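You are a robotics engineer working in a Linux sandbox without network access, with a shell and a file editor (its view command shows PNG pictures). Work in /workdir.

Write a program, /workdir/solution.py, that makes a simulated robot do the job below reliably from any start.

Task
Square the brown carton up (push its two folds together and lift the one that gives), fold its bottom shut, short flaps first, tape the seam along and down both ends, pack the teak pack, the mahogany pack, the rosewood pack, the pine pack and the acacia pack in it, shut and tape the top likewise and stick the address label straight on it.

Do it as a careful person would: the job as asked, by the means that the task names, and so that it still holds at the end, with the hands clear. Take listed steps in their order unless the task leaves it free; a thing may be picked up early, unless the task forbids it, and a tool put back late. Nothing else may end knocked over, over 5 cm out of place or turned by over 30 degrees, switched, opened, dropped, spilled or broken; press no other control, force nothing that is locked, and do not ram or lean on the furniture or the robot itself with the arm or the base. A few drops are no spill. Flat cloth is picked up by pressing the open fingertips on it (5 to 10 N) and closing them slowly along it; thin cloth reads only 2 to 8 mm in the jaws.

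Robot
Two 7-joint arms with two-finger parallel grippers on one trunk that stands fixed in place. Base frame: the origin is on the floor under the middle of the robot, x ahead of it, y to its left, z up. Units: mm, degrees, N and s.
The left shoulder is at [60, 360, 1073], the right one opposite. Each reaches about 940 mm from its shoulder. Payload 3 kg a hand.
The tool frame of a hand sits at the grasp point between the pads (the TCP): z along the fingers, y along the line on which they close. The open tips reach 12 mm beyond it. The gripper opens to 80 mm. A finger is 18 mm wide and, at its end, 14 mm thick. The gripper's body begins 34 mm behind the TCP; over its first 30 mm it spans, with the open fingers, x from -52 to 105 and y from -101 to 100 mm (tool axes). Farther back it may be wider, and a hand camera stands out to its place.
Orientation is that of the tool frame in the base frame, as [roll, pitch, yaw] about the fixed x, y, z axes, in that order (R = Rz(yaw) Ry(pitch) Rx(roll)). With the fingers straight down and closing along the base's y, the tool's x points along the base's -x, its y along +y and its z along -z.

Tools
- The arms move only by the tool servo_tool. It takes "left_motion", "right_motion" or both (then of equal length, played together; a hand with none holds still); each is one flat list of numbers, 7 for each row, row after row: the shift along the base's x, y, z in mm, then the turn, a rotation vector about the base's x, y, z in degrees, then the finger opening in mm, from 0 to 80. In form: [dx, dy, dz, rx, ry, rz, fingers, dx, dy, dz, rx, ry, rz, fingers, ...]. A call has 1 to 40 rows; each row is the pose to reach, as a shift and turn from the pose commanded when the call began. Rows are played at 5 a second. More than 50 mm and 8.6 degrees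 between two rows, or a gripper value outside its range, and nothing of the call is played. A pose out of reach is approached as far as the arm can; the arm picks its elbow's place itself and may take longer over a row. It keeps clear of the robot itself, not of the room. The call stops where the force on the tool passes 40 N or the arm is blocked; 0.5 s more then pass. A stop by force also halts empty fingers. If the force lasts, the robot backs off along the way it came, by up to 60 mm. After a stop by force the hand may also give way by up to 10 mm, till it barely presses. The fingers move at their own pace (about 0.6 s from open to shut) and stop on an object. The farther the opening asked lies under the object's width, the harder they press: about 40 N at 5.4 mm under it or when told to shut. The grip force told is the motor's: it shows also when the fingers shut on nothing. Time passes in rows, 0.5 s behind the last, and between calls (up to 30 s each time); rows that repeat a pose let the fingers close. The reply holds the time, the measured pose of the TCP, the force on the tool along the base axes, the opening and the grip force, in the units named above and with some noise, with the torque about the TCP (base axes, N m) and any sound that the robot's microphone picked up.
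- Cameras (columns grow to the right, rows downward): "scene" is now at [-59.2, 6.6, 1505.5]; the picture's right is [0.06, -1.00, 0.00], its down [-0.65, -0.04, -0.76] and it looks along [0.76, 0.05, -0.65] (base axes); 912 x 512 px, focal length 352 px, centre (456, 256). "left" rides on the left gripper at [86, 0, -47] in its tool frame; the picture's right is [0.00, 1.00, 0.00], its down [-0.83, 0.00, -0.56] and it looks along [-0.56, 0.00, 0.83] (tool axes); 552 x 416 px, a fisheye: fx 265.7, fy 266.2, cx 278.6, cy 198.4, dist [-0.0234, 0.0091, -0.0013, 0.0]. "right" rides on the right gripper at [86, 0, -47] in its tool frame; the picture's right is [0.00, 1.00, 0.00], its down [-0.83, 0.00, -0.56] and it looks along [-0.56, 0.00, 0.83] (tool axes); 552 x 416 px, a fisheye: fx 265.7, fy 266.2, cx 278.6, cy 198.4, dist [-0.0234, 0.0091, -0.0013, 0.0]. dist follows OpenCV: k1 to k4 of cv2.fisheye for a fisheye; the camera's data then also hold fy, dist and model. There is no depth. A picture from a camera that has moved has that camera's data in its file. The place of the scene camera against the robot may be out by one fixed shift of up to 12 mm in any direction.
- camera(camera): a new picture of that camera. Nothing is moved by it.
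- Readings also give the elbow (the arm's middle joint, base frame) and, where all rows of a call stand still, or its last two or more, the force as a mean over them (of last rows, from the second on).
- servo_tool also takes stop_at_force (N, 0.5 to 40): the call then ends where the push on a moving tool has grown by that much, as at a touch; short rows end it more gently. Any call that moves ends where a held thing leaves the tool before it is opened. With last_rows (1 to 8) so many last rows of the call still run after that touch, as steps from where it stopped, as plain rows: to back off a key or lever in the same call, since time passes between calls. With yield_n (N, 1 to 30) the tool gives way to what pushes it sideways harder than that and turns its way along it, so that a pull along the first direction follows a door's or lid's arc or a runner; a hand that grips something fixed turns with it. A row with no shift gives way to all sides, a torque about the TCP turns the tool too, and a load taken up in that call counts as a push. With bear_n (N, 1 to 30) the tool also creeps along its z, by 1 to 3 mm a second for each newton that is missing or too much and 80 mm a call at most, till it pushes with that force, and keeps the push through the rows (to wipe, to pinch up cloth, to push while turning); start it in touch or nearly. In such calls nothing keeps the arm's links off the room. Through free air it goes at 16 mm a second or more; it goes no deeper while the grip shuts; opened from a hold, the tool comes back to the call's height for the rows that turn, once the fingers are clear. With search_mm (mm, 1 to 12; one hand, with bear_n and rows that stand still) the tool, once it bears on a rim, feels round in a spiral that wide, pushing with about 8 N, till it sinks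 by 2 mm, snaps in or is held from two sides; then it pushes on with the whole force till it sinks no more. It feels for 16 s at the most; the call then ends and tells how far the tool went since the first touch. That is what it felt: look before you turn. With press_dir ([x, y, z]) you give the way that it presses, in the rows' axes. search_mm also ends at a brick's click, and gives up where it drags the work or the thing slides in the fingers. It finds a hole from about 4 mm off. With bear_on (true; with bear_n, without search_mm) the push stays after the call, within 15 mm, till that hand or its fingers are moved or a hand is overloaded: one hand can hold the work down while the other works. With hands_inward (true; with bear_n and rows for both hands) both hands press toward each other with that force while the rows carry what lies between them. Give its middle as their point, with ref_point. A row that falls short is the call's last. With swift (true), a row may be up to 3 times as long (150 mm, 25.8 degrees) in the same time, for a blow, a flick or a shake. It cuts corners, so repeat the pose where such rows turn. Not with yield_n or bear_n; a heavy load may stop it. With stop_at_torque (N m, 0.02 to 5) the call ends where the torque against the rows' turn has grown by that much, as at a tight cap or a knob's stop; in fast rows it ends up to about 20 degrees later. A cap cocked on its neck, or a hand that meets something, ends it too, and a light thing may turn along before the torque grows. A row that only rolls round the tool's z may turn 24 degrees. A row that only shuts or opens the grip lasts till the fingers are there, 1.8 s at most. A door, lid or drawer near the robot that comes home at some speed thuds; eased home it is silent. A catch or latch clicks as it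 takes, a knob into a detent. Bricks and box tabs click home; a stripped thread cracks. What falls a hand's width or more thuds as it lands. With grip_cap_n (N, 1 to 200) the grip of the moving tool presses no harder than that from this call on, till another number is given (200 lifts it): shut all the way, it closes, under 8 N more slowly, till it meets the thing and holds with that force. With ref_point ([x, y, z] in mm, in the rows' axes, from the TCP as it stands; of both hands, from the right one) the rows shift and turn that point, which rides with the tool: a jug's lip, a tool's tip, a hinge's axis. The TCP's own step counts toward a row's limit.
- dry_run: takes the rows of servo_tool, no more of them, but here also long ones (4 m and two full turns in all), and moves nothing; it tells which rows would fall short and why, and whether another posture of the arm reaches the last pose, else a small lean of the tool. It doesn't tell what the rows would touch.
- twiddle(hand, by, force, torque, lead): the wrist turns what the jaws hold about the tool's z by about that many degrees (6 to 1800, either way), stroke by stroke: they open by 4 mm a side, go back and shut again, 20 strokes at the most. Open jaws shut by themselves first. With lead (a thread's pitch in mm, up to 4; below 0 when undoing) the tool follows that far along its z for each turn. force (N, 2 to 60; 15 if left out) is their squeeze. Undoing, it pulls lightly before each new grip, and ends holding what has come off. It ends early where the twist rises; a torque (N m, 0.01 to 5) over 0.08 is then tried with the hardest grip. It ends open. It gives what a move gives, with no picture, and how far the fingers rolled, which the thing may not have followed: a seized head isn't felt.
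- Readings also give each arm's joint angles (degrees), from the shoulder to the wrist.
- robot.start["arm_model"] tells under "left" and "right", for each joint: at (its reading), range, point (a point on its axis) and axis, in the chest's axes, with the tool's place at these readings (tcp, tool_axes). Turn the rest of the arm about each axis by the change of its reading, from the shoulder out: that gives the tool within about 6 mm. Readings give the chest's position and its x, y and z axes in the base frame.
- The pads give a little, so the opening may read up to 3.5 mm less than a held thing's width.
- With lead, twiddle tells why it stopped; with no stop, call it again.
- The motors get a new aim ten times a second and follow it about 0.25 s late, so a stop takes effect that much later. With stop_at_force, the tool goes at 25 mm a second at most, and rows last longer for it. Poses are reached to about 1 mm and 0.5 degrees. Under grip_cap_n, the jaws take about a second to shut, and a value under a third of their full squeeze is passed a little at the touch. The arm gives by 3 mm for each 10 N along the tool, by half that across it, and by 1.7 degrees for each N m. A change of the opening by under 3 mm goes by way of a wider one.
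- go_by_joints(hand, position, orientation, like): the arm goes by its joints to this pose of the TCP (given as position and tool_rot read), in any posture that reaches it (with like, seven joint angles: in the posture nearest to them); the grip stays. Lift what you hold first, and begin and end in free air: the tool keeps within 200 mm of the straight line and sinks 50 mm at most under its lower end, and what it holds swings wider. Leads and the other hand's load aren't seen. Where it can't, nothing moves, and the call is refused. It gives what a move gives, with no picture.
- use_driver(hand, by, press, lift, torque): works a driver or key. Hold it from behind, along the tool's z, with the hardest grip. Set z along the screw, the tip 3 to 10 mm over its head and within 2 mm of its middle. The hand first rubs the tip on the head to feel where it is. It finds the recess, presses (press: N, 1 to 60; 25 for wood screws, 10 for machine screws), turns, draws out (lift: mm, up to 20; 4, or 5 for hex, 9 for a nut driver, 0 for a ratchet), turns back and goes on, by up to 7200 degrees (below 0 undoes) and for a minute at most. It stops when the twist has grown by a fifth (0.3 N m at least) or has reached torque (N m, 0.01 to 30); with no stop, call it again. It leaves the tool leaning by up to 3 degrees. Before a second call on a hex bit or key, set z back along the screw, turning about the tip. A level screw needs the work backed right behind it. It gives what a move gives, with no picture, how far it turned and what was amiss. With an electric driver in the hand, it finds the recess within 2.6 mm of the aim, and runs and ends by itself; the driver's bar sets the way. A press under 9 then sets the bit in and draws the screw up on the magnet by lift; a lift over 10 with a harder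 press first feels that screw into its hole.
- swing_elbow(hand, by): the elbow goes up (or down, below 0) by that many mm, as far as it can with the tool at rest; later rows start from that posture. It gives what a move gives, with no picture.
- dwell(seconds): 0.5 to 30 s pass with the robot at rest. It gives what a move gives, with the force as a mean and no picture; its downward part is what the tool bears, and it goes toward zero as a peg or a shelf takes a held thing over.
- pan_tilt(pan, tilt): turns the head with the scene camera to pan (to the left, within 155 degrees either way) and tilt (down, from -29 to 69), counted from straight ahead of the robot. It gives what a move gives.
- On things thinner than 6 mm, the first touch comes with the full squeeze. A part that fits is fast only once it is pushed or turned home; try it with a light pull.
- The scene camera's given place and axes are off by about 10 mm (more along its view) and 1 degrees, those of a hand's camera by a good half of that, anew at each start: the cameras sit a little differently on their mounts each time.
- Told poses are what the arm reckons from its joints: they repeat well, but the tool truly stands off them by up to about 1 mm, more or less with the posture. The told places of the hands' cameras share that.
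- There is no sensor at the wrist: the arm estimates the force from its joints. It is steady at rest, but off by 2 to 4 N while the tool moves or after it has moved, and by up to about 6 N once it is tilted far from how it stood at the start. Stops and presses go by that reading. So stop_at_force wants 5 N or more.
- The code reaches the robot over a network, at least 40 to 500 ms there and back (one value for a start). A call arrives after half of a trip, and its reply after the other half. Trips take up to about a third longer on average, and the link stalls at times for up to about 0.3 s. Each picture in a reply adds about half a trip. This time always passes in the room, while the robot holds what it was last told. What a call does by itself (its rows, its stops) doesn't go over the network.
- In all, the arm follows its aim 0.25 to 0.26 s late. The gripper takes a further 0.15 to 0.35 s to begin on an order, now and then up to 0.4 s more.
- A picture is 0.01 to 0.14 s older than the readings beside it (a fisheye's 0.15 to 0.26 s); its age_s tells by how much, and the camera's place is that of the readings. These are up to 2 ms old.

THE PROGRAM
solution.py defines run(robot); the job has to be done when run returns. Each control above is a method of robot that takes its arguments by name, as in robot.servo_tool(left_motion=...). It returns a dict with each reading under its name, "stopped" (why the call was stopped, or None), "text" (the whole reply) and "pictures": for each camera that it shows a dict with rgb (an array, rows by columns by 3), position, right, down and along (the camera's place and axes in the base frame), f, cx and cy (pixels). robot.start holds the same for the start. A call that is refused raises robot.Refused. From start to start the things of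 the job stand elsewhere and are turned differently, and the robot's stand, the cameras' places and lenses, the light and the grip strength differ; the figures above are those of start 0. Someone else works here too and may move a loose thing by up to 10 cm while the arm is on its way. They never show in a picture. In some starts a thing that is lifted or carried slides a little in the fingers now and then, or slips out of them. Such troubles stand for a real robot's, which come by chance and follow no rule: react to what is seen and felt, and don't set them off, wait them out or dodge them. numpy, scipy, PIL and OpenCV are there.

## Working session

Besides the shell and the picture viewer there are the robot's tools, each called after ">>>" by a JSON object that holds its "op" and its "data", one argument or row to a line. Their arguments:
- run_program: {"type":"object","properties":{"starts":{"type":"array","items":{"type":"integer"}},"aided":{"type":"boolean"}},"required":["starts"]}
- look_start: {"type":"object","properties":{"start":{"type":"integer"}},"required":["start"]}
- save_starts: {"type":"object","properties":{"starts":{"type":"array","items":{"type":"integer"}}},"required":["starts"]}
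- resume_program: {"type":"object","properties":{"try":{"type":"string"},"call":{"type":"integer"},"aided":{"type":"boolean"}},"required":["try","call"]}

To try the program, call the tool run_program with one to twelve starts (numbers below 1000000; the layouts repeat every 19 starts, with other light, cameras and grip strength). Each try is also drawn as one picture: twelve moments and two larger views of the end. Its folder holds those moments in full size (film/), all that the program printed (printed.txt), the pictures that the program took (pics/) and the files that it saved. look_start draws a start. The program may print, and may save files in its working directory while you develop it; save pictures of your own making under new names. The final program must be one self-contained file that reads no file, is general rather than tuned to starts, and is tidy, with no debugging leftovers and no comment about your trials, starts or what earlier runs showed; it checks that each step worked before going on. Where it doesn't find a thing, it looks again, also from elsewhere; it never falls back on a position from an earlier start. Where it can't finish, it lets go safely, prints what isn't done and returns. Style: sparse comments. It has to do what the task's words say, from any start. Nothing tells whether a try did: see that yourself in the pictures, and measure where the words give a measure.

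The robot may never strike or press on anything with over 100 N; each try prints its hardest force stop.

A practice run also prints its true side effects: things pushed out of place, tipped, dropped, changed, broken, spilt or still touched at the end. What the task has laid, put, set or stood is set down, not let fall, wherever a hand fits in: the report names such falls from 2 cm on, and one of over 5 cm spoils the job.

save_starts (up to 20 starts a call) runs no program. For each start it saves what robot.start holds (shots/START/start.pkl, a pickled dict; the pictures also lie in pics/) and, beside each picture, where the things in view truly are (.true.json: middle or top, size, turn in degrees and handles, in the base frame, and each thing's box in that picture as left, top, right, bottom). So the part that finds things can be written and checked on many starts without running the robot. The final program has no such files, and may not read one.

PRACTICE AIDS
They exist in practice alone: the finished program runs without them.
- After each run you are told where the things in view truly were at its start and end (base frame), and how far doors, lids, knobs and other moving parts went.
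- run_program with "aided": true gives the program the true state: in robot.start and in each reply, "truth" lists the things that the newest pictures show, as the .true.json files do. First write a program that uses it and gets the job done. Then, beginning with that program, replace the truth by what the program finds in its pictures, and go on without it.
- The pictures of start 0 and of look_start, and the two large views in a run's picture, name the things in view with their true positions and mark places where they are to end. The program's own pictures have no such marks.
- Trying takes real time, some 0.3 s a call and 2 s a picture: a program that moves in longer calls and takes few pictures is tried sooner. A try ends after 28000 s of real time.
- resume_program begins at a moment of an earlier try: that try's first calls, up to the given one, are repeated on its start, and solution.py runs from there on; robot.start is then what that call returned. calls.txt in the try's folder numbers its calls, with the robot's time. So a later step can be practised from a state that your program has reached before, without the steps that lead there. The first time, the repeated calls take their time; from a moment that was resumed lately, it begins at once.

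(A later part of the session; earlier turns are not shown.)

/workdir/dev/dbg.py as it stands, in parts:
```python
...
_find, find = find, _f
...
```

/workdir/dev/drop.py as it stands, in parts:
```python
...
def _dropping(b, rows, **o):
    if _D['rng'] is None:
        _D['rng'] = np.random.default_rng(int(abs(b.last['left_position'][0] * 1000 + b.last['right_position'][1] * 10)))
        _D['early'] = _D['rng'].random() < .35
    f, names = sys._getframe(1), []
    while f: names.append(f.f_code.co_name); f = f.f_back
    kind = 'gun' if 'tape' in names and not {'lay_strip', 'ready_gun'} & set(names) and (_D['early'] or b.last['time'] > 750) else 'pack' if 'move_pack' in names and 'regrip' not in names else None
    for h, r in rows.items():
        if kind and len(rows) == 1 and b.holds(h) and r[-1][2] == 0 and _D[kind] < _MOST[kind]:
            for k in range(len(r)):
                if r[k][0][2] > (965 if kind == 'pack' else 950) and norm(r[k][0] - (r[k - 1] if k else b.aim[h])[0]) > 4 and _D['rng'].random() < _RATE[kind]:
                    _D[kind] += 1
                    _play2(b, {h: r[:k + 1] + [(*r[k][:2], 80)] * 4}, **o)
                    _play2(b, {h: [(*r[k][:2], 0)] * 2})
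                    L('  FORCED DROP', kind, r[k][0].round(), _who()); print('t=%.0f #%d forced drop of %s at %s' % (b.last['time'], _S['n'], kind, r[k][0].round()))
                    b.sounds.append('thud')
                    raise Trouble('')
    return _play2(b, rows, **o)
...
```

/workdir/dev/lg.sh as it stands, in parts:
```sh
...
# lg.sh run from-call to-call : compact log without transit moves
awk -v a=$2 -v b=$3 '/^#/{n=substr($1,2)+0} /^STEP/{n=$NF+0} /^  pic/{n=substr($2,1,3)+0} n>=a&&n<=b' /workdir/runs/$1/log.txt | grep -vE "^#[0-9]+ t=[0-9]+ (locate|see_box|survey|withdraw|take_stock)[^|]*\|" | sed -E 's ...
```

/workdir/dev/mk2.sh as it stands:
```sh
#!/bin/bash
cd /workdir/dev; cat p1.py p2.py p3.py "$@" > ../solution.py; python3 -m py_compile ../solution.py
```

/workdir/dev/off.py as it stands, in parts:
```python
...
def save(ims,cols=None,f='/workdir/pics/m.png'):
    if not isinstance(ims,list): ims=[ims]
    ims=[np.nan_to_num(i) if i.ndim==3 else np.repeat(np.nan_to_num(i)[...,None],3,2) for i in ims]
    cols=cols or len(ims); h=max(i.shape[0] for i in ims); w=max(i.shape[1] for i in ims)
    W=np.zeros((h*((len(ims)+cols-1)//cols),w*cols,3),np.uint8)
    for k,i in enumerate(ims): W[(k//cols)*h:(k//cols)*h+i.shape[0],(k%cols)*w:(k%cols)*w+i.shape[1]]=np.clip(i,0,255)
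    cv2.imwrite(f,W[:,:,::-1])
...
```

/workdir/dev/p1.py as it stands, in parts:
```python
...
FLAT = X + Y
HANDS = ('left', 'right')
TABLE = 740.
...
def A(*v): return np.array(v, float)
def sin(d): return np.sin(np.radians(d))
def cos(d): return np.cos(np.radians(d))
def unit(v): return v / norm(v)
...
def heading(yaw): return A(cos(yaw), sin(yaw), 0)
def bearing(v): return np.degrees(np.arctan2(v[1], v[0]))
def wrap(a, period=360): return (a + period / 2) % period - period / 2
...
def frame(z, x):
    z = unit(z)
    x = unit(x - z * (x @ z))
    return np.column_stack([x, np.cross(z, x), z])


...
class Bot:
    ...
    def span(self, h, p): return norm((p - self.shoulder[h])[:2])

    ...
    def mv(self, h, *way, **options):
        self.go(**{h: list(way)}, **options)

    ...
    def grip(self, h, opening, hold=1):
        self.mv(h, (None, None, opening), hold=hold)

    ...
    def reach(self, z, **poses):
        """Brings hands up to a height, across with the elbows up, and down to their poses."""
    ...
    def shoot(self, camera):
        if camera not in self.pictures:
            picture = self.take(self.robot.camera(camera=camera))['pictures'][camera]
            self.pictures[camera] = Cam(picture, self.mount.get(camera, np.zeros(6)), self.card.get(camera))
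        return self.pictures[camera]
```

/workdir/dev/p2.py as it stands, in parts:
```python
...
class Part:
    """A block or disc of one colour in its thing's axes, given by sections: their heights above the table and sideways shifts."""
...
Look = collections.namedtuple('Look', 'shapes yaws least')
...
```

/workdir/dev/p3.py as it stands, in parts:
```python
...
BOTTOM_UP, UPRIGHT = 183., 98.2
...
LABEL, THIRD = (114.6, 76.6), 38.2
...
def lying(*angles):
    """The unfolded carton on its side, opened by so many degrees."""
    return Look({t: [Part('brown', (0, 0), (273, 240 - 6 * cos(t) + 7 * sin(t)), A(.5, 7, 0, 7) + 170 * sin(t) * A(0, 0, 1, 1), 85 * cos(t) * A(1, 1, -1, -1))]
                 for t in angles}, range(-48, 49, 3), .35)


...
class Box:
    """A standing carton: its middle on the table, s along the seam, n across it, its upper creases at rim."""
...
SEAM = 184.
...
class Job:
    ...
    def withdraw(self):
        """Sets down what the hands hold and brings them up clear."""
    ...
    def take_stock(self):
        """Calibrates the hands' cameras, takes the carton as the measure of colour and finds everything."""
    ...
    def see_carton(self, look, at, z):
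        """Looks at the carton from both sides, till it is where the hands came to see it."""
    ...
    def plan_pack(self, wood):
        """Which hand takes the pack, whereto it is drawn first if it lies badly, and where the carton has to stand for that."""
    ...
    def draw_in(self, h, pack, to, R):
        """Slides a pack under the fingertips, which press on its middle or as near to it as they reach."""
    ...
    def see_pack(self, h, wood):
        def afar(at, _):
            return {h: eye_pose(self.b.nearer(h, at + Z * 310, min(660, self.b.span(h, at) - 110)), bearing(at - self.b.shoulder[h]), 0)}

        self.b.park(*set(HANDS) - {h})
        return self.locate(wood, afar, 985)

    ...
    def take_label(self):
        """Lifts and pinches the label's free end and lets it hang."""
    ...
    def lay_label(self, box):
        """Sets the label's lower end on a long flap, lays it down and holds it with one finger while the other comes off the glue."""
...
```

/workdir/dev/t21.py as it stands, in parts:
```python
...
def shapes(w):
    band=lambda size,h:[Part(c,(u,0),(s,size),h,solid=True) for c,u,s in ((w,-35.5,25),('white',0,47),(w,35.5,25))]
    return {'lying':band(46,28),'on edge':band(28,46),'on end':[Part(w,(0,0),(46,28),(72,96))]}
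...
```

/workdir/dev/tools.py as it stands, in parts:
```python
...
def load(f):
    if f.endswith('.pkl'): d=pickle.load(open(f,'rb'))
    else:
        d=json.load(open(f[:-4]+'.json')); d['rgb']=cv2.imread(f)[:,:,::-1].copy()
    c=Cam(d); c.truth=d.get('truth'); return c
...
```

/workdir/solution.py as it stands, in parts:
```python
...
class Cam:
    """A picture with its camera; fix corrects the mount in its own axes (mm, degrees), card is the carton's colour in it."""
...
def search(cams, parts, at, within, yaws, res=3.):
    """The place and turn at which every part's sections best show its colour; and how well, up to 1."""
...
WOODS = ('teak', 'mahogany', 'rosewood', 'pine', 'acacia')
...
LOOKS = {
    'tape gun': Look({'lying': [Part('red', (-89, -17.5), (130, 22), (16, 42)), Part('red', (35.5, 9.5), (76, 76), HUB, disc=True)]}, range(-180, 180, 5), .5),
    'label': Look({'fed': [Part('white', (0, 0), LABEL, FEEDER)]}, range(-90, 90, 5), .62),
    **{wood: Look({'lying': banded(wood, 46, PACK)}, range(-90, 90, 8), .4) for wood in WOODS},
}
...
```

```bash
cd /workdir/dev; for d in ../runs/07[25]_*; do echo -n "${d: -3}: "; awk '/^STEP square/{exit} /find/ && !/NONE/ && !/carton/{printf "%s %s/%s  ", substr($2,1,2), $(NF>0?0:0)~/tape/?$6:$5, $0~/tape/?$8:$7}' $d/log.txt; echo; done; grep -h "find label/stuck" ../runs/075_*/log.txt | cut -c1-90
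```

```text
494: ta 0.88/0.94  la 0.87/1.00  te 0.77/0.68  ma 0.84/0.86  ro 0.77/0.69  pi 0.64/0.73  ac 0.73/0.77  
495: ta 0.88/0.93  la 0.85/1.00  te 0.77/0.62  ma 0.84/0.68  ro 0.79/0.72  pi 0.56/0.60  ac 0.71/0.70  
496: ta 0.91/0.93  la 0.80/0.94  te 0.80/0.85  ma 0.84/0.88  ro 0.74/0.92  pi 0.63/0.74  ac 0.79/0.62  
498: ta 0.90/0.90  la 0.82/1.00  te 0.66/0.46  ma 0.84/0.80  ro 0.71/0.63  pi 0.60/0.60  ac 0.75/0.65  
501: ta 0.84/0.93  la 0.90/1.00  te 0.86/0.87  ma 0.79/0.80  ro 0.74/0.66  pi 0.67/0.55  ac 0.78/0.54  
503: ta 0.88/0.99  la 0.86/1.00  te 0.82/0.52  ma 0.85/0.73  ro 0.72/0.72  pi 0.60/0.68  ac 0.80/0.70  
504: ta 0.91/0.97  la 0.72/0.99  te 0.78/0.86  ma 0.72/0.73  ro 0.72/0.71  pi 0.68/0.72  pi 0.65/0.56  ac 0.77/0.69  
505: ta 0.88/0.93  la 0.76/0.93  te 0.67/0.71  ma 0.86/0.55  ro 0.82/0.69  pi 0.60/0.58  pi 0.60/0.51  ac 0.65/0.75  
507: ta 0.91/0.93  la 0.96/1.00  te 0.82/0.85  ma 0.75/0.93  ro 0.82/0.73  pi 0.61/0.62  ac 0.77/0.70  
508: ta 0.90/0.96  la 0.86/1.00  te 0.81/0.82  ma 0.80/0.78  ro 0.69/0.91  pi 0.65/0.87  ac 0.75/0.67  
510: ta 0.92/0.97  la 0.62/0.66  la 0.89/1.00  te 0.79/0.82  ma 0.84/0.65  ro 0.74/0.67  pi 0.66/0.83  ac 0.83/0.90  
512: ta 0.92/0.92  la 0.91/0.99  te 0.81/0.76  ma 0.86/0.88  ro 0.78/0.86  pi 0.63/0.62  ac 0.71/0.64  
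533: ta 0.87/0.94  la 0.79/1.00  te 0.79/0.63  ma 0.86/0.88  ro 0.81/0.77  pi 0.58/0.61  ac 0.70/0.66  
534: ta 0.91/0.94  la 0.75/0.99  te 0.80/0.79  ma 0.85/0.88  ro 0.74/0.84  pi 0.63/0.69  ac 0.83/0.57  
535: ta 0.88/0.95  la 0.90/1.00  te 0.85/0.82  ma 0.84/0.86  ro 0.72/0.92  pi 0.62/0.70  ac 0.81/0.89  
537: ta 0.93/0.93  la 0.85/0.99  te 0.83/0.79  ma 0.87/0.50  ro 0.84/0.60  pi 0.62/0.68  ac 0.80/0.65  
538: ta 0.93/0.92  la 0.77/1.00  te 0.82/0.79  ma 0.87/0.68  ro 0.74/0.69  pi 0.74/0.42  ac 0.73/0.64  
540: ta 0.90/0.91  la 0.78/0.98  te 0.76/0.52  ma 0.71/0.65  ro 0.73/0.94  pi 0.71/0.53  ac 0.80/0.72  
542: ta 0.91/0.92  la 0.77/0.97  te 0.80/0.80  ma 0.75/0.73  ro 0.74/0.70  pi 0.67/0.69  pi 0.68/0.52  ac 0.79/0.61  
544: ta 0.90/0.93  la 0.87/1.00  te 0.82/0.84  ma 0.77/0.90  ro 0.70/0.63  pi 0.67/0.66  ac 0.79/0.48  
545: ta 0.93/0.92  la 0.91/1.00  te 0.80/0.82  ma 0.76/0.92  ro 0.82/0.73  pi 0.61/0.65  ac 0.80/0.67  
547: ta 0.88/0.91  la 0.90/0.99  te 0.76/0.64  ma 0.85/0.74  ro 0.81/0.78  pi 0.68/0.79  ac 0.66/0.69  
548: ta 0.92/0.94  la 0.87/1.00  te 0.79/0.80  ma 0.82/0.65  ro 0.71/0.67  pi 0.68/0.79  ac 0.85/0.86  
549: ta 0.93/0.92  la 0.94/1.00  te 0.83/0.87  ma 0.68/0.67  ro 0.81/0.87  pi 0.59/0.65  ac 0.83/0.50  
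  find label/stuck x2 score 0.96 fit 1.00 [644.1  20.9] 3.0
  find label/stuck x2 score 0.93 fit 1.00 [677.7 -35.5] 4.1
  find label/stuck x2 score 0.95 fit 1.00 [673.  -62.6] 3.9
  find label/stuck x2 score 0.95 fit 1.00 [687.  -61.3] 3.9
  find label/stuck x2 score 0.94 fit 1.00 [685.6 -65. ] 4.3
  find label/stuck x2 score 0.92 fit 0.98 [688.3 -57.8] 4.8
  find label/stuck x2 score 0.94 fit 1.00 [681.1 -62.3] 3.7
  find label/stuck x2 score 0.93 fit 1.00 [687.1 -60.9] 4.0
  find label/stuck x2 score 0.93 fit 1.00 [639.5  12.5] 3.9
  find label/stuck x2 score 0.94 fit 1.00 [673.9 -63.5] 1.9
  find label/stuck x2 score 0.93 fit 1.00 [676.8 -64.7] 4.2
  find label/stuck x2 score 0.91 fit 1.00 [689.3 -60.1] 4.0
```

```bash
cd /workdir/dev; ./mk2.sh; cat > margin.py <<'E'
import sys, re, glob, pickle, numpy as np
sys.path.insert(0,'/workdir')
from solution import *
for d in sorted(glob.glob('/workdir/runs/07[25]_*')):
    st=pickle.load(open(sorted(glob.glob(d+'/state*.pk'))[1],'rb'))
    seen=st['job']['seen']
    pics=[pickle.load(open(f,'rb')) for f in sorted(glob.glob(d+'/0[012]?l.pkl'))[:6]]
    cams=[Cam(p,st['mount']['left'],st['card']['left']) for p in pics]
    out=[]
    for w in WOODS:
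        look=LOOKS[w]
        sc={v:search(cams,look.shapes['lying'],seen[v][0],9,seen[v][1]+np.arange(-8,9,8))[0] for v in WOODS}
        own=sc.pop(w); k=max(sc,key=sc.get)
        out.append('%s %.2f/%s %.2f'%(w[:2],own,k[:2],sc[k]))
    print(d[-3:],' | '.join(out),flush=True)
E
time python3 margin.py
```

```text
494 te 0.79/ac 0.17 | ma 0.88/te 0.16 | ro 0.79/ma 0.15 | pi 0.62/ac 0.19 | ac 0.73/pi 0.26
495 te 0.80/ac 0.18 | ma 0.85/te 0.17 | ro 0.80/ma 0.15 | pi 0.58/ac 0.22 | ac 0.70/pi 0.30
496 te 0.80/ac 0.20 | ma 0.86/te 0.17 | ro 0.75/ac 0.14 | pi 0.59/ac 0.21 | ac 0.80/pi 0.33
498 te 0.66/ac 0.17 | ma 0.87/ro 0.16 | ro 0.71/ma 0.15 | pi 0.59/ac 0.19 | ac 0.73/pi 0.28
501 te 0.84/ac 0.20 | ma 0.80/te 0.17 | ro 0.73/te 0.14 | pi 0.66/ac 0.21 | ac 0.80/pi 0.34
503 te 0.83/ac 0.17 | ma 0.88/te 0.16 | ro 0.73/ma 0.15 | pi 0.60/ac 0.24 | ac 0.80/pi 0.25
504 te 0.80/ac 0.19 | ma 0.71/te 0.16 | ro 0.72/ac 0.14 | pi 0.67/ac 0.25 | ac 0.80/pi 0.21
505 te 0.68/ma 0.16 | ma 0.85/ro 0.16 | ro 0.83/ma 0.14 | pi 0.62/ac 0.18 | ac 0.66/pi 0.22
507 te 0.79/ac 0.19 | ma 0.71/te 0.17 | ro 0.81/te 0.14 | pi 0.56/ac 0.23 | ac 0.79/pi 0.27
508 te 0.82/ac 0.16 | ma 0.81/te 0.17 | ro 0.71/te 0.15 | pi 0.66/ac 0.20 | ac 0.75/pi 0.29
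510 te 0.81/ac 0.19 | ma 0.84/te 0.16 | ro 0.74/ac 0.14 | pi 0.68/ac 0.24 | ac 0.85/pi 0.27
512 te 0.82/ac 0.18 | ma 0.85/te 0.17 | ro 0.79/ma 0.14 | pi 0.64/ac 0.22 | ac 0.70/pi 0.29
533 te 0.80/ac 0.18 | ma 0.87/te 0.16 | ro 0.81/ma 0.14 | pi 0.60/ac 0.19 | ac 0.72/pi 0.30
534 te 0.80/ac 0.20 | ma 0.86/te 0.17 | ro 0.75/ac 0.14 | pi 0.64/ac 0.23 | ac 0.84/pi 0.29
535 te 0.83/ac 0.18 | ma 0.85/te 0.16 | ro 0.71/te 0.14 | pi 0.62/ac 0.22 | ac 0.79/pi 0.30
537 te 0.81/ac 0.18 | ma 0.87/te 0.16 | ro 0.84/ma 0.15 | pi 0.62/ac 0.21 | ac 0.79/pi 0.29
538 te 0.82/ac 0.19 | ma 0.86/te 0.17 | ro 0.73/te 0.14 | pi 0.75/ac 0.23 | ac 0.72/pi 0.31
540 te 0.75/ac 0.19 | ma 0.70/te 0.15 | ro 0.73/ma 0.15 | pi 0.77/ac 0.23 | ac 0.82/pi 0.32
542 te 0.82/ac 0.19 | ma 0.75/te 0.17 | ro 0.74/ac 0.14 | pi 0.68/ac 0.24 | ac 0.81/pi 0.22
544 te 0.81/ac 0.19 | ma 0.77/te 0.17 | ro 0.69/te 0.15 | pi 0.68/ac 0.26 | ac 0.81/pi 0.27
545 te 0.80/ac 0.19 | ma 0.73/te 0.16 | ro 0.82/ac 0.14 | pi 0.61/ac 0.27 | ac 0.79/pi 0.23
547 te 0.77/ac 0.16 | ma 0.87/te 0.14 | ro 0.82/ma 0.15 | pi 0.71/ac 0.20 | ac 0.67/pi 0.27
548 te 0.81/ac 0.19 | ma 0.82/te 0.16 | ro 0.70/ac 0.14 | pi 0.70/ac 0.25 | ac 0.85/pi 0.25
549 te 0.83/ac 0.19 | ma 0.68/te 0.17 | ro 0.78/ac 0.15 | pi 0.60/ac 0.25 | ac 0.82/pi 0.28
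real	0m18.733s
user	0m17.075s
sys	0m0.323s
```

```bash
cd /workdir/dev; cat y1.py; cat mkr.py
```

```text
def old_lay(j, box):
    b, (side, skew) = j.b, j.pinch
    u, middle = box.s * side, box.top - box.n * 43
    def lay(t, z=0, opening=0):
        crease = middle + u * (52 - 2 * THIRD * cos(t)) + Z * (2 * THIRD * sin(t) + z + 25)
        return label_grip(crease + (Z * sin(85) - u * cos(85)) * (THIRD - 13), u, 85, side, skew, opening)
    b.reach(995, right=lay(85, 25))
    b.mv('right', *map(lay, (85, 78, 70, 62, 54, 46, 38, 30, 22, 14, 7, 0)), step=5, hold=1)
    b.mv('right', *[shifted(lay(0, z, opening), u * 9) for z, opening in ((2, 20), (2, 20), (2, 50), (2, 50), (2, 80), (2, 80), (40, 80))], step=10)
def exp(j, b):
    j.take_stock()
    flat = j.see_carton(lying(2), j.carton, 960)
    c = flat.at - heading(flat.yaw + 90) * 85
    box = Box(c + Y * 43, SEAM, 13.7 - 5.3)
    spoil = c[1] < -150
    for k in range(3):
        try:
            j.take_label()
            old_lay(j, box) if spoil and k == 0 else j.lay_label(box)
        except Trouble as e: print(e); j.withdraw()
        j.see_carton(lying(2), j.carton, 960)
        look = Look({'stuck': [Part('pale', (0, 0), LABEL, 14)]}, range(-90, 90, 3), .6)
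        s = find([b.shoot(h) for h in HANDS], look, box.c, 90)
        print(spoil, j.pinch, k, s and (s.at - c, s.yaw, s.score))
        if s: break
        j.withdraw()
import sys, base64, pickle
run, state, exp = sys.argv[1:4]
src = ''.join(open('/workdir/dev/%s' % f).read() for f in ('p1.py', 'p2.py', 'p3.py', 'dbg.py'))
blob = None if run == '-' else base64.b64encode(open('/workdir/runs/%s/state%s.pk' % (run, state), 'rb').read())
src += '''
import base64
_BLOB = %r
def run(robot):
    spy = _Spy(robot)
    if _BLOB:
        st = pickle.loads(base64.b64decode(_BLOB))
        spy.start = dict(spy.start)
        spy.start.setdefault('arm_model', {h: {'point': [[60, k * 360, 0]]} for h, k in zip(HANDS, (1, -1))})
        spy.start.setdefault('chest position', A(0, 0, 1073)); spy.start.setdefault('chest axes', np.eye(3))
    j = Job(spy)
    if _BLOB:
        j.__dict__.update(st['job']); j.box = j.box and Box(*j.box); j.b.mount, j.b.card = st['mount'], st['card']
        j.seen = {k: Found(*(*v, 'lying', 1)[:4]) for k, v in j.seen.items()}; j.gun_home = Found(*j.gun_home) if isinstance(j.gun_home, tuple) and len(j.gun_home) == 4 else j.seen['tape gun']; j.lifted = getattr(j, 'fallen', j.lifted)
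        _S['n'] = %d
    exp(j, j.b)
def rest_of(j, first):
    steps = j.steps()
    for name, step, *arguments in steps[first:]:
        why = j.attempt(step, *arguments)
        if why:
            print('Stopped', name, why); return
''' % (blob, int(sys.argv[4]) if len(sys.argv) > 4 else int(state) if run != '-' else 0) + open('/workdir/dev/' + exp).read()
open('/workdir/solution.py', 'w').write(src); compile(src, 's', 'exec')
```

```bash
cd /workdir/dev; cat > y2.py <<'E'

def far_test(j, b):
    j.box = Box(A(675, -100), 90, UPRIGHT)
    wood = max(WOODS, key=lambda w: b.span('left', j.seen[w].at))
    f = j.see_pack('left', wood)
    out = unit((f.at - b.shoulder['left']) * FLAT)
    R = frame(-Z * cos(42) + out * sin(42), out)
    half = 48 * abs(heading(f.yaw) @ out) + 23 * abs(heading(f.yaw + 90) @ out)
    def tip(s, z): return b.shoulder['left'] * FLAT + out * s + Z * (TABLE + z) - R @ A(0, 0, 12), R, 30
    s0 = b.span('left', f.at)
    b.reach(985, left=tip(s0 - half - 100, 200))
    b.mv('left', tip(s0 - half - 45, 70), tip(s0 - half - 22, 22), step=20)
    with contextlib.suppress(Trouble):
        b.mv('left', tip(min(882, 922 - half - 7), 22), step=4, hold=1)
    b.mv('left', tip(860 - 20, 30), tip(760, 200), step=20)
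    j.seen[wood] = f._replace(at=f.at + out * (915 - s0))
    for k in range(4):
        f = j.see_pack('left', wood)
        plan = j.plan_pack(wood)
        print(wood, 'span %.0f yaw-out %.0f' % (b.span('left', f.at), wrap(f.yaw - bearing(out), 180)), plan and plan[1] and plan[1][0])
        if not plan or not plan[1]: break
        try:
            j.draw_in(plan[0], f, *plan[1]); j.seen[wood] = f._replace(at=plan[1][0])
        except Trouble as e:
            print(str(e)[:70]); j.withdraw()
def cling_test(j, b):
    flat = j.see_carton(lying(2), j.carton, 960)
    c = flat.at - heading(flat.yaw + 90) * 85
    box = Box(c + Y * 43, SEAM, 13.7 - 5.3)
    for k in range(3):
        try:
            j.take_label()
            b.grip('right', 80, hold=4) if k == 0 else j.lay_label(box)
        except Trouble as e: print(str(e)[:70]); j.withdraw()
        j.see_carton(lying(2), j.carton, 960)
        look = Look({'stuck': [Part('pale', (0, 0), LABEL, 14)]}, range(-90, 90, 3), .6)
        s = find([b.shoot(h) for h in HANDS], look, box.c, 90)
        print(j.pinch, k, s and (s.at - c, s.yaw, s.score))
        if s: break
        j.withdraw()
def exp(j, b):
    j.take_stock()
    try: far_test(j, b)
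    except Trouble as e: print('far', str(e)[:70]); j.withdraw()
    cling_test(j, b)
E
python3 mkr.py - 0 y2.py
```

```text
(no output)
```

>>> {"op": "run_program", "data": {
  "starts": [533,534,540,545],
  "aided": true
}}

```text
start 533: the program ran to its end; ended at 206 s after 115 calls; force stops 0; side effects: none; picture: runs/076_start533/film.png
truly, at the start (base frame, mm): brown carton middle [659.0, 211.0, 742.0], turned -75.0 degrees; teak pack middle [600.0, 557.0, 754.0], turned -100.0 degrees; brown carton inside top [616.0, 199.0, 828.0], turned -75.0 degrees; mahogany pack middle [616.0, 440.0, 754.0], turned 13.0 degrees; rosewood pack middle [752.0, 439.0, 754.0], turned -128.0 degrees; pine pack middle [943.0, 470.0, 754.0], turned -6.0 degrees; acacia pack middle [826.0, 591.0, 754.0], turned -131.0 degrees; address label middle [768.0, -362.0, 815.0], turned -61.0 degrees; brown carton back bottom flap middle [611.0, 23.0, 752.0], turned to 0.0 degrees (shut 90.0, open 0.0); brown carton right bottom flap middle [624.0, -10.0, 745.0], turned to -0.0 degrees (shut 90.0, open 0.0); brown carton front bottom flap middle [569.0, 187.0, 742.0], turned to 0.0 degrees (shut 90.0, open 0.0); brown carton left bottom flap middle [563.0, 222.0, 749.0], turned to 0.0 degrees (shut 90.0, open 0.0); brown carton back wall middle [702.0, 46.0, 752.0], turned to 178.0 degrees (shut 90.0, open 0.0)
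truly, at the end (base frame, mm): brown carton middle [658.0, 212.0, 742.0], turned -78.0 degrees; teak pack middle [600.0, 557.0, 754.0], turned -100.0 degrees; brown carton inside top [615.0, 203.0, 828.0], turned -78.0 degrees; mahogany pack middle [616.0, 440.0, 754.0], turned 13.0 degrees; rosewood pack middle [752.0, 439.0, 754.0], turned -128.0 degrees; pine pack middle [830.0, 374.0, 754.0], turned -4.0 degrees; acacia pack middle [826.0, 591.0, 754.0], turned -131.0 degrees; address label middle [664.0, 48.0, 754.0], turned 92.0 degrees; brown carton back bottom flap middle [601.0, 26.0, 751.0], turned to 0.3 degrees (shut 90.0, open 0.0); brown carton left bottom flap middle [563.0, 228.0, 749.0], turned to 0.0 degrees (shut 90.0, open 0.0); brown carton left wall middle [651.0, 246.0, 749.0], turned to 2.0 degrees (shut 90.0, open 0.0); brown carton back wall middle [693.0, 46.0, 752.0], turned to 178.0 degrees (shut 90.0, open 0.0); brown carton front bottom flap middle [566.0, 193.0, 742.0], turned to 0.0 degrees (shut 90.0, open 0.0); brown carton left top flap middle [739.0, 265.0, 749.0], turned to 0.0 degrees (shut 90.0, open 0.0); brown carton front top flap middle [750.0, 231.0, 742.0], turned to 0.0 degrees (shut 90.0, open 0.0); brown carton back top flap middle [785.0, 65.0, 752.0], turned to 0.0 degrees (shut 90.0, open 0.0)
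truly, parts that move: brown carton back bottom flap turns from 90 (shut) to 0 (open) degrees: 0 at the start, 0 to 0.3 on the way, 0.3 at the end; brown carton right bottom flap turns from 90 (shut) to 0 (open) degrees: -0 at the start, -0 to 0.1 on the way, 0.1 at the end; brown carton front bottom flap turns from 90 (shut) to 0 (open) degrees: 0 at the start, 0 to 0 on the way, 0 at the end; brown carton left bottom flap turns from 90 (shut) to 0 (open) degrees: 0 at the start, 0 to 0 on the way, 0 at the end; brown carton back wall turns from 90 (shut) to 0 (open) degrees: 178 at the start, 178 to 178 on the way, 178 at the end; brown carton back top flap turns from 90 (shut) to 0 (open) degrees: 0 at the start, 0 to 0 on the way, 0 at the end; brown carton left top flap turns from 90 (shut) to 0 (open) degrees: 0 at the start, 0 to 0 on the way, 0 at the end; brown carton left wall turns from 90 (shut) to 0 (open) degrees: 2 at the start, 2 to 2 on the way, 2 at the end
pine span 912 yaw-out -16 [827.9 374.3 740. ]
pine span 769 yaw-out -12 None
(1, np.float64(2.095606540051219)) 0 None
(1, np.float64(2.095606540051219)) 1 (array([-38.9,   1.4,   0. ]), np.float64(2.2761374994315826), 0.9540212154388428)

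start 534: the program ran to its end; ended at 269 s after 163 calls; force stops 0; side effects: sample label on the floor; picture: runs/076_start534/film.png
truly, at the start (base frame, mm): teak pack middle [594.0, 321.0, 754.0], turned 5.0 degrees; brown carton inside top [678.0, 131.0, 828.0], turned -96.0 degrees; mahogany pack middle [711.0, 325.0, 754.0], turned 96.0 degrees; rosewood pack middle [800.0, 383.0, 754.0], turned 102.0 degrees; pine pack middle [903.0, 399.0, 754.0], turned -100.0 degrees; acacia pack middle [626.0, 454.0, 754.0], turned 85.0 degrees; address label middle [669.0, -447.0, 815.0], turned -70.0 degrees; brown carton back bottom flap middle [611.0, -32.0, 752.0], turned to 0.0 degrees (shut 90.0, open 0.0); brown carton right bottom flap middle [611.0, -68.0, 745.0], turned to -0.0 degrees (shut 90.0, open 0.0); brown carton back wall middle [704.0, -42.0, 752.0], turned to 178.0 degrees (shut 90.0, open 0.0); brown carton front bottom flap middle [629.0, 137.0, 742.0], turned to 0.0 degrees (shut 90.0, open 0.0); brown carton left bottom flap middle [637.0, 171.0, 749.0], turned to 0.0 degrees (shut 90.0, open 0.0); brown carton back top flap middle [797.0, -53.0, 752.0], turned to 0.0 degrees (shut 90.0, open 0.0); red tape gun middle [748.0, -261.0, 769.0], turned 3.0 degrees; brown carton left wall middle [726.0, 161.0, 749.0], turned to 2.0 degrees (shut 90.0, open 0.0)
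truly, at the end (base frame, mm): teak pack middle [594.0, 321.0, 754.0], turned 5.0 degrees; brown carton inside top [678.0, 131.0, 828.0], turned -96.0 degrees; mahogany pack middle [711.0, 325.0, 754.0], turned 96.0 degrees; rosewood pack middle [800.0, 383.0, 754.0], turned 102.0 degrees; pine pack middle [810.0, 528.0, 754.0], turned -87.0 degrees; acacia pack middle [626.0, 454.0, 754.0], turned 85.0 degrees; address label middle [451.0, -507.0, 1.0], turned 123.0 degrees; label feeder middle [693.0, -438.0, 777.0], turned -70.0 degrees
truly, parts that move: brown carton back bottom flap turns from 90 (shut) to 0 (open) degrees: 0 at the start, 0 to 0 on the way, 0 at the end; brown carton right bottom flap turns from 90 (shut) to 0 (open) degrees: -0 at the start, -0 to -0 on the way, -0 at the end; brown carton back wall turns from 90 (shut) to 0 (open) degrees: 178 at the start, 178 to 178 on the way, 178 at the end; brown carton front bottom flap turns from 90 (shut) to 0 (open) degrees: 0 at the start, 0 to 0 on the way, 0 at the end; brown carton left bottom flap turns from 90 (shut) to 0 (open) degrees: 0 at the start, 0 to 0 on the way, 0 at the end; brown carton back top flap turns from 90 (shut) to 0 (open) degrees: 0 at the start, 0 to 0 on the way, 0 at the end; brown carton left wall turns from 90 (shut) to 0 (open) degrees: 2 at the start, 2 to 2 on the way, 2 at the end; brown carton right wall turns from 90 (shut) to 0 (open) degrees: 2 at the start, 2 to 2 on the way, 2 at the end
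pine span 912 yaw-out 90 [809.3 528.3 740. ]
pine span 769 yaw-out 90 None
(1, np.float64(3.124943049616883)) 0 None
the hand doesn't feel what it should bear on
(1, np.float64(3.124943049616883)) 1 None
the hand doesn't feel what it should bear on
(1, np.float64(3.124943049616883)) 2 None

start 540: the program ran to its end; ended at 304 s after 151 calls; force stops 0; side effects: none; picture: runs/076_start540/film.png
truly, at the start (base frame, mm): brown carton middle [675.0, 90.0, 742.0], turned -89.0 degrees; teak pack middle [782.0, 499.0, 754.0], turned -179.0 degrees; brown carton inside top [630.0, 90.0, 828.0], turned -89.0 degrees; mahogany pack middle [911.0, 298.0, 754.0], turned 170.0 degrees; rosewood pack middle [922.0, 152.0, 754.0], turned -118.0 degrees; pine pack middle [615.0, 455.0, 754.0], turned 81.0 degrees; acacia pack middle [727.0, 353.0, 754.0], turned 146.0 degrees; address label middle [691.0, -468.0, 815.0], turned -64.0 degrees; brown carton back bottom flap middle [584.0, -81.0, 752.0], turned to 0.0 degrees (shut 90.0, open 0.0); brown carton right bottom flap middle [589.0, -116.0, 745.0], turned to -0.0 degrees (shut 90.0, open 0.0); brown carton back wall middle [678.0, -79.0, 752.0], turned to 178.0 degrees (shut 90.0, open 0.0); brown carton back top flap middle [772.0, -78.0, 752.0], turned to 0.0 degrees (shut 90.0, open 0.0); brown carton front bottom flap middle [581.0, 89.0, 742.0], turned to 0.0 degrees (shut 90.0, open 0.0); red tape gun middle [785.0, -269.0, 769.0], turned -1.0 degrees; brown carton left bottom flap middle [584.0, 124.0, 749.0], turned to 0.0 degrees (shut 90.0, open 0.0); brown carton left wall middle [674.0, 126.0, 749.0], turned to 2.0 degrees (shut 90.0, open 0.0)
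truly, at the end (base frame, mm): brown carton middle [657.0, 86.0, 742.0], turned -83.0 degrees; teak pack middle [782.0, 499.0, 754.0], turned -179.0 degrees; brown carton inside top [613.0, 81.0, 828.0], turned -83.0 degrees; mahogany pack middle [911.0, 298.0, 754.0], turned 170.0 degrees; rosewood pack middle [813.0, 184.0, 754.0], turned -93.0 degrees; pine pack middle [615.0, 455.0, 754.0], turned 81.0 degrees; acacia pack middle [727.0, 353.0, 754.0], turned 146.0 degrees; address label middle [710.0, -148.0, 755.0], turned -176.0 degrees; brown carton back bottom flap middle [585.0, -94.0, 752.0], turned to 0.1 degrees (shut 90.0, open 0.0); brown carton right bottom flap middle [593.0, -128.0, 745.0], turned to -0.0 degrees (shut 90.0, open 0.0); brown carton left bottom flap middle [563.0, 110.0, 749.0], turned to 0.0 degrees (shut 90.0, open 0.0); brown carton left wall middle [653.0, 121.0, 749.0], turned to 2.0 degrees (shut 90.0, open 0.0); brown carton back wall middle [678.0, -82.0, 752.0], turned to 178.0 degrees (shut 90.0, open 0.0); brown carton front bottom flap middle [564.0, 75.0, 742.0], turned to 0.0 degrees (shut 90.0, open 0.0); brown carton left top flap middle [742.0, 132.0, 749.0], turned to 0.0 degrees (shut 90.0, open 0.0); brown carton front top flap middle [750.0, 98.0, 742.0], turned to 0.0 degrees (shut 90.0, open 0.0)
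truly, parts that move: brown carton back bottom flap turns from 90 (shut) to 0 (open) degrees: 0 at the start, 0 to 0.1 on the way, 0.1 at the end; brown carton right bottom flap turns from 90 (shut) to 0 (open) degrees: -0 at the start, -0 to -0 on the way, -0 at the end; brown carton back wall turns from 90 (shut) to 0 (open) degrees: 178 at the start, 178 to 178 on the way, 178 at the end; brown carton back top flap turns from 90 (shut) to 0 (open) degrees: 0 at the start, 0 to 0 on the way, 0 at the end; brown carton front bottom flap turns from 90 (shut) to 0 (open) degrees: 0 at the start, 0 to 0 on the way, 0 at the end; brown carton left bottom flap turns from 90 (shut) to 0 (open) degrees: 0 at the start, 0 to 0 on the way, 0 at the end; brown carton left wall turns from 90 (shut) to 0 (open) degrees: 2 at the start, 2 to 2 on the way, 2 at the end; brown carton left top flap turns from 90 (shut) to 0 (open) degrees: 0 at the start, 0 to 0 on the way, 0 at the end
rosewood span 912 yaw-out 86 [807.1 182.1 740. ]
rosewood span 904 yaw-out 85 [807.  181.8 740. ]
rosewood span 898 yaw-out 85 [807.  181.8 740. ]
rosewood span 774 yaw-out -80 None
(1, 0) 0 None
the hand doesn't feel what it should bear on
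(1, 0) 1 (array([ 32.1, -65.3,   0. ]), np.float64(-86.05714485172966), 0.6483517289161682)

start 545: the program crashed; ended at 260 s after 162 calls; force stops 0; side effects: sample label is still touched; sample label does not stay where it was left; picture: runs/076_start545/film.png
truly, at the start (base frame, mm): teak pack middle [592.0, 481.0, 754.0], turned 45.0 degrees; brown carton inside top [685.0, 215.0, 828.0], turned -90.0 degrees; mahogany pack middle [929.0, 425.0, 754.0], turned -86.0 degrees; rosewood pack middle [718.0, 420.0, 754.0], turned 122.0 degrees; pine pack middle [942.0, 312.0, 754.0], turned -87.0 degrees; acacia pack middle [678.0, 602.0, 754.0], turned -125.0 degrees; address label middle [725.0, -315.0, 815.0], turned -90.0 degrees; brown carton back bottom flap middle [636.0, 45.0, 752.0], turned to 0.0 degrees (shut 90.0, open 0.0); brown carton right bottom flap middle [640.0, 10.0, 745.0], turned to -0.0 degrees (shut 90.0, open 0.0); brown carton left bottom flap middle [640.0, 250.0, 749.0], turned to 0.0 degrees (shut 90.0, open 0.0); brown carton back wall middle [730.0, 45.0, 752.0], turned to 178.0 degrees (shut 90.0, open 0.0); brown carton front bottom flap middle [636.0, 215.0, 742.0], turned to 0.0 degrees (shut 90.0, open 0.0); red tape gun middle [744.0, -163.0, 769.0], turned 5.0 degrees; brown carton left wall middle [730.0, 250.0, 749.0], turned to 2.0 degrees (shut 90.0, open 0.0); brown carton back top flap middle [824.0, 45.0, 752.0], turned to 0.0 degrees (shut 90.0, open 0.0)
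truly, at the end (base frame, mm): brown carton middle [696.0, 204.0, 742.0], turned -76.0 degrees; teak pack middle [592.0, 481.0, 754.0], turned 45.0 degrees; brown carton inside top [653.0, 194.0, 828.0], turned -76.0 degrees; mahogany pack middle [929.0, 425.0, 754.0], turned -86.0 degrees; rosewood pack middle [718.0, 420.0, 754.0], turned 122.0 degrees; pine pack middle [832.0, 320.0, 754.0], turned -76.0 degrees; acacia pack middle [678.0, 602.0, 754.0], turned -125.0 degrees; address label middle [694.0, -15.0, 973.0], turned -138.0 degrees; brown carton back wall middle [737.0, 40.0, 752.0], turned to 178.0 degrees (shut 90.0, open 0.0); brown carton back bottom flap middle [646.0, 17.0, 752.0], turned to 0.0 degrees (shut 90.0, open 0.0); brown carton right bottom flap middle [658.0, -16.0, 745.0], turned to -0.0 degrees (shut 90.0, open 0.0); brown carton back top flap middle [828.0, 62.0, 752.0], turned to 0.0 degrees (shut 90.0, open 0.0); red tape gun middle [744.0, -163.0, 769.0], turned 5.0 degrees; brown carton front bottom flap middle [605.0, 182.0, 742.0], turned to 0.0 degrees (shut 90.0, open 0.0); brown carton left wall middle [688.0, 239.0, 749.0], turned to 2.0 degrees (shut 90.0, open 0.0); brown carton front top flap middle [787.0, 227.0, 742.0], turned to 0.0 degrees (shut 90.0, open 0.0)
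truly, parts that move: brown carton back bottom flap turns from 90 (shut) to 0 (open) degrees: 0 at the start, 0 to 0 on the way, 0 at the end; brown carton right bottom flap turns from 90 (shut) to 0 (open) degrees: -0 at the start, -0 to -0 on the way, -0 at the end; brown carton left bottom flap turns from 90 (shut) to 0 (open) degrees: 0 at the start, 0 to 0 on the way, 0 at the end; brown carton back wall turns from 90 (shut) to 0 (open) degrees: 178 at the start, 178 to 178 on the way, 178 at the end; brown carton front bottom flap turns from 90 (shut) to 0 (open) degrees: 0 at the start, 0 to 0 on the way, 0 at the end; brown carton left wall turns from 90 (shut) to 0 (open) degrees: 2 at the start, 2 to 2 on the way, 2 at the end; brown carton back top flap turns from 90 (shut) to 0 (open) degrees: 0 at the start, 0 to 0 on the way, 0 at the end; brown carton left top flap turns from 90 (shut) to 0 (open) degrees: 0 at the start, 0 to 0 on the way, 0 at the end
pine span 910 yaw-out -90 [825.  290.8 740. ]
pine span 904 yaw-out -90 [826.8 316.3 740. ]
pine span 899 yaw-out -89 [826.8 316.  740. ]
pine span 774 yaw-out -74 None
(-1, np.float64(22.5840769818471)) 0 None
a pose is out of reach
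(-1, np.float64(22.5840769818471)) 1 None
a pose is out of reach
Traceback (most recent call last):
  File "solution.py", line 1644, in run
    exp(j, j.b)
    ~~~^^^^^^^^
  File "solution.py", line 1695, in exp
    cling_test(j, b)
    ~~~~~~~~~~^^^^^^
  File "solution.py", line 1685, in cling_test
    j.see_carton(lying(2), j.carton, 960)
    ~~~~~~~~~~~~^^^^^^^^^^^^^^^^^^^^^^^^^
  File "solution.py", line 695, in see_carton
    b.reach(z, **poses)
    ~~~~~~~^^^^^^^^^^^^
  File "solution.py", line 201, in reach
    self.go(**{h: at_height(p, z) for h, p in poses.items()})
    ~~~~~~~^^^^^^^^^^^^^^^^^^^^^^^^^^^^^^^^^^^^^^^^^^^^^^^^^^
  File "solution.py", line 163, in go
    self.play({h: r + r[-1:] * hold for h, r in rows.items()}, **options)
    ~~~~~~~~~^^^^^^^^^^^^^^^^^^^^^^^^^^^^^^^^^^^^^^^^^^^^^^^^^^^^^^^^^^^^
  File "solution.py", line 1585, in _p
    try: _play(b, rows, **o)
         ~~~~~^^^^^^^^^^^^^^
  File "solution.py", line 179, in play
    raise Trouble(reply['stopped']) if reply['stopped'] else OutOfReach('a pose is out of reach')
<run_path>.OutOfReach: a pose is out of reach
```

```bash
cd /workdir/dev; for d in ../runs/069_* ../runs/071_*; do echo "== ${d: -3}: $(cat $d/printed.txt | sed -E 's/t=[0-9]+ //; s/Not done.*//; s/forced drop of/FD/; s/stopped in row [0-9]+ \((left|right) hand\)//; s/the held thing left.*/SLIP/; s/the force on the tool passed.*/40N/' | cut -c1-48 | uniq | awk '{k=$0; sub(/^#[0-9]+ /,"",k); if(k!=p) printf "%s | ", $0; p=k}' | cut -c1-420)"; done
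```

```text
== 457: #353 FD pack at [636. 349. 975.] | #353 pack: forced drop | #396 FD pack at [688.  57. 925.] | #396 pack: forced drop | #460 FD pack at [706.  50. 863.] | #460 pack: forced drop | #685 fold_long: : 40N | #751 FD gun at [ 775. -153.  860.] | #751 tape: forced drop | The carton is packed, taped and labelled. | 
== 459: #157 tape: : SLIP | #189 FD gun at [ 747. -274.  844.] | #189 tape: forced drop | #228 FD gun at [ 675. -155. 1148.] | #228 tape: forced drop | #263 tape: it is nowhere to be seen | Stopped: it is nowhere to be seen.  | 
== 460: #148 FD gun at [ 650. -270.  860.] | #148 tape: forced drop | #207 tape: : SLIP | #397 pack: the teak pack isn't between the finge | #432 FD pack at [676. 478. 935.] | #432 pack: forced drop | #489 FD pack at [709. -22. 881.] | #489 pack: forced drop | #590 FD pack at [713. -24. 848.] | #780 FD gun at [ 777. -353.  785.] | #780 tape: forced drop | The carton is packed, taped and labelled. | 
== 463: #170 FD gun at [ 726. -211.  819.] | #170 tape: forced drop | #377 FD pack at [687.  79. 975.] | #377 pack: forced drop | #551 FD pack at [825. 424. 855.] | #551 pack: forced drop | The carton is packed, taped and labelled. | 
== 464: #368 FD pack at [688. -22. 925.] | #368 pack: forced drop | #556 FD pack at [656. -41. 975.] | #556 pack: forced drop | #702 tape: : SLIP | #758 FD gun at [ 723. -268.  860.] | #758 tape: forced drop | The carton is packed, taped and labelled. | 
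== 467: #167 FD gun at [ 651. -302.  922.] | #167 tape: forced drop | #206 FD gun at [ 744.  -99. 1150.] | #206 tape: forced drop | #242 tape: it is nowhere to be seen | #278 tape: : 40N | Stopped: : 40N | 
== 468: #159 tape: : SLIP | #229 FD gun at [ 654. -192. 1148.] | #229 tape: forced drop | #311 tape: it is nowhere to be seen | Stopped: it is nowhere to be seen.  | 
== 469: #165 FD gun at [651. -93. 983.] | #165 tape: forced drop | #199 tape: it is nowhere to be seen | Stopped: it is nowhere to be seen.  | 
== 470: #145 tape: : 40N | #216 FD gun at [ 749. -362.  860.] | #216 tape: forced drop | #293 FD gun at [ 728. -348.  779.] | #300 tape: forced drop | #484 FD pack at [701.  37. 975.] | #484 pack: forced drop | #638 FD pack at [658. -60. 955.] | #638 pack: forced drop | #696 FD pack at [665. -19. 975.] | #696 pack: forced drop | #778 fold_long: : 40N | Stopped: : 40N | 
== 471: #240 FD gun at [ 651. -259.  901.] | #240 tape: forced drop | #306 FD gun at [ 655. -197. 1127.] | #306 tape: forced drop | #493 FD pack at [693. -26. 920.] | #493 pack: forced drop | #594 pack: : SLIP | #700 FD pack at [739.  61. 975.] | #700 pack: forced drop | #796 FD pack at [657. -80. 955.] | #796 pack: forced drop | Stopped: forced drop.  | 
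== 473: #364 FD pack at [688. -32. 906.] | #364 pack: forced drop | #524 FD pack at [758. 167. 975.] | #524 pack: forced drop | #825 FD gun at [ 656. -210. 1019.] | #825 tape: forced drop | The carton is packed, taped and labelled. | 
== 474: #363 FD pack at [672.  62. 975.] | #363 pack: forced drop | #488 FD pack at [742. 207. 975.] | #488 pack: forced drop | #574 FD pack at [818. 225. 785.] | #574 pack: forced drop | #714 fold_long: : 40N | #859 FD gun at [ 651. -260.  889.] | #859 tape: forced drop | #941 tidy: it is nowhere to be seen | Stopped: it is nowhere to be seen.  | 
== 475: #429 FD pack at [702.  13. 975.] | #508 FD pack at [740.  84. 975.] | #549 pack: it is nowhere to be seen | Stopped: it is nowhere to be seen.  | 
== 477: #144 tape: : 40N | #208 tape: : SLIP | #693 pack: : SLIP | #831 FD gun at [ 654. -210.  961.] | #981 tape: : SLIP | The carton is packed, taped and labelled. | 
== 480: #364 FD pack at [612. 252. 975.] | #524 pack: : SLIP | #696 FD gun at [ 657. -197. 1048.] | #769 FD gun at [ 763.  -12. 1050.] | #770 tape: : 40N | #806 tape: it is nowhere to be seen | Stopped: it is nowhere to be seen.  | 
== 481: #244 tape: : SLIP | #453 FD pack at [618. 193. 975.] | #533 FD pack at [701. 220. 975.] | #899 FD gun at [ 644.  -23. 1058.] | #900 tape: : SLIP | #936 tape: it is nowhere to be seen | Stopped: it is nowhere to be seen.  | 
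== 484: #379 FD pack at [678. 278. 975.] | #543 FD pack at [745.  74. 975.] | #610 pack: the rosewood can't be made out | Stopped: the rosewood can't be made out.  | 
== 485: #413 FD pack at [691.   6. 975.] | #710 FD gun at [ 657. -211. 1009.] | #833 tape: the tape gun can't be made out | Stopped: the tape gun can't be made out.  | 
== 486: #171 tape: a pose is out of reach | Stopped: a pose is out of reach.  | 
== 487: #398 pack: : SLIP | #440 FD pack at [697.   1. 975.] | #516 FD pack at [766. 178. 975.] | #762 FD gun at [ 658. -213. 1005.] | The carton is packed, taped and labelled. | 
== 488: #413 FD pack at [690. 116. 975.] | The carton is packed, taped and labelled. | 
== 489: #145 tape: : 40N | #280 FD gun at [ 641.  -22. 1142.] | #281 tape: : SLIP | #392 tape: a pose is out of reach | #456 FD gun at [ 655. -219. 1045.] | #647 pack: : the force on the tool changed by as | #753 FD pack at [710.  23. 975.] | #873 FD pack at [764. 171. 975.] | #1051 fold_long: : 40N | Stopped: : 40N | 
== 490: #241 FD gun at [ 642.  -22. 1134.] | #242 tape: : SLIP | #286 tape: : the arm was blocked (forearm on som | Stopped: : the arm was blocked (forearm on somet | 
== 491: #352 FD pack at [589. 202. 975.] | #393 FD pack at [588. 215. 975.] | #732 tape: a pose is out of reach | #780 FD gun at [ 600. -138. 1090.] | #936 FD gun at [ 655. -223.  985.] | The carton is packed, taped and labelled. | 
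```

```bash
cd /workdir/dev; python3 - <<'E'
import glob
from PIL import Image
fs=[sorted(glob.glob('/workdir/runs/071_start%d/film/*'%s))[-1] for s in (475,484,480,485,489,490)]
ims=[Image.open(f) for f in fs]; w,h=ims[0].size; print(w,h)
M=Image.new('RGB',(1500,800))
for i,m in enumerate(ims): M.paste(m.crop((int(w*.33),int(h*.25),int(w*.77),int(h*.88))).resize((500,400),Image.LANCZOS),(i%3*500,i//3*400))
M.save('/workdir/pics/m.png')
E
```

```text
640 400
```

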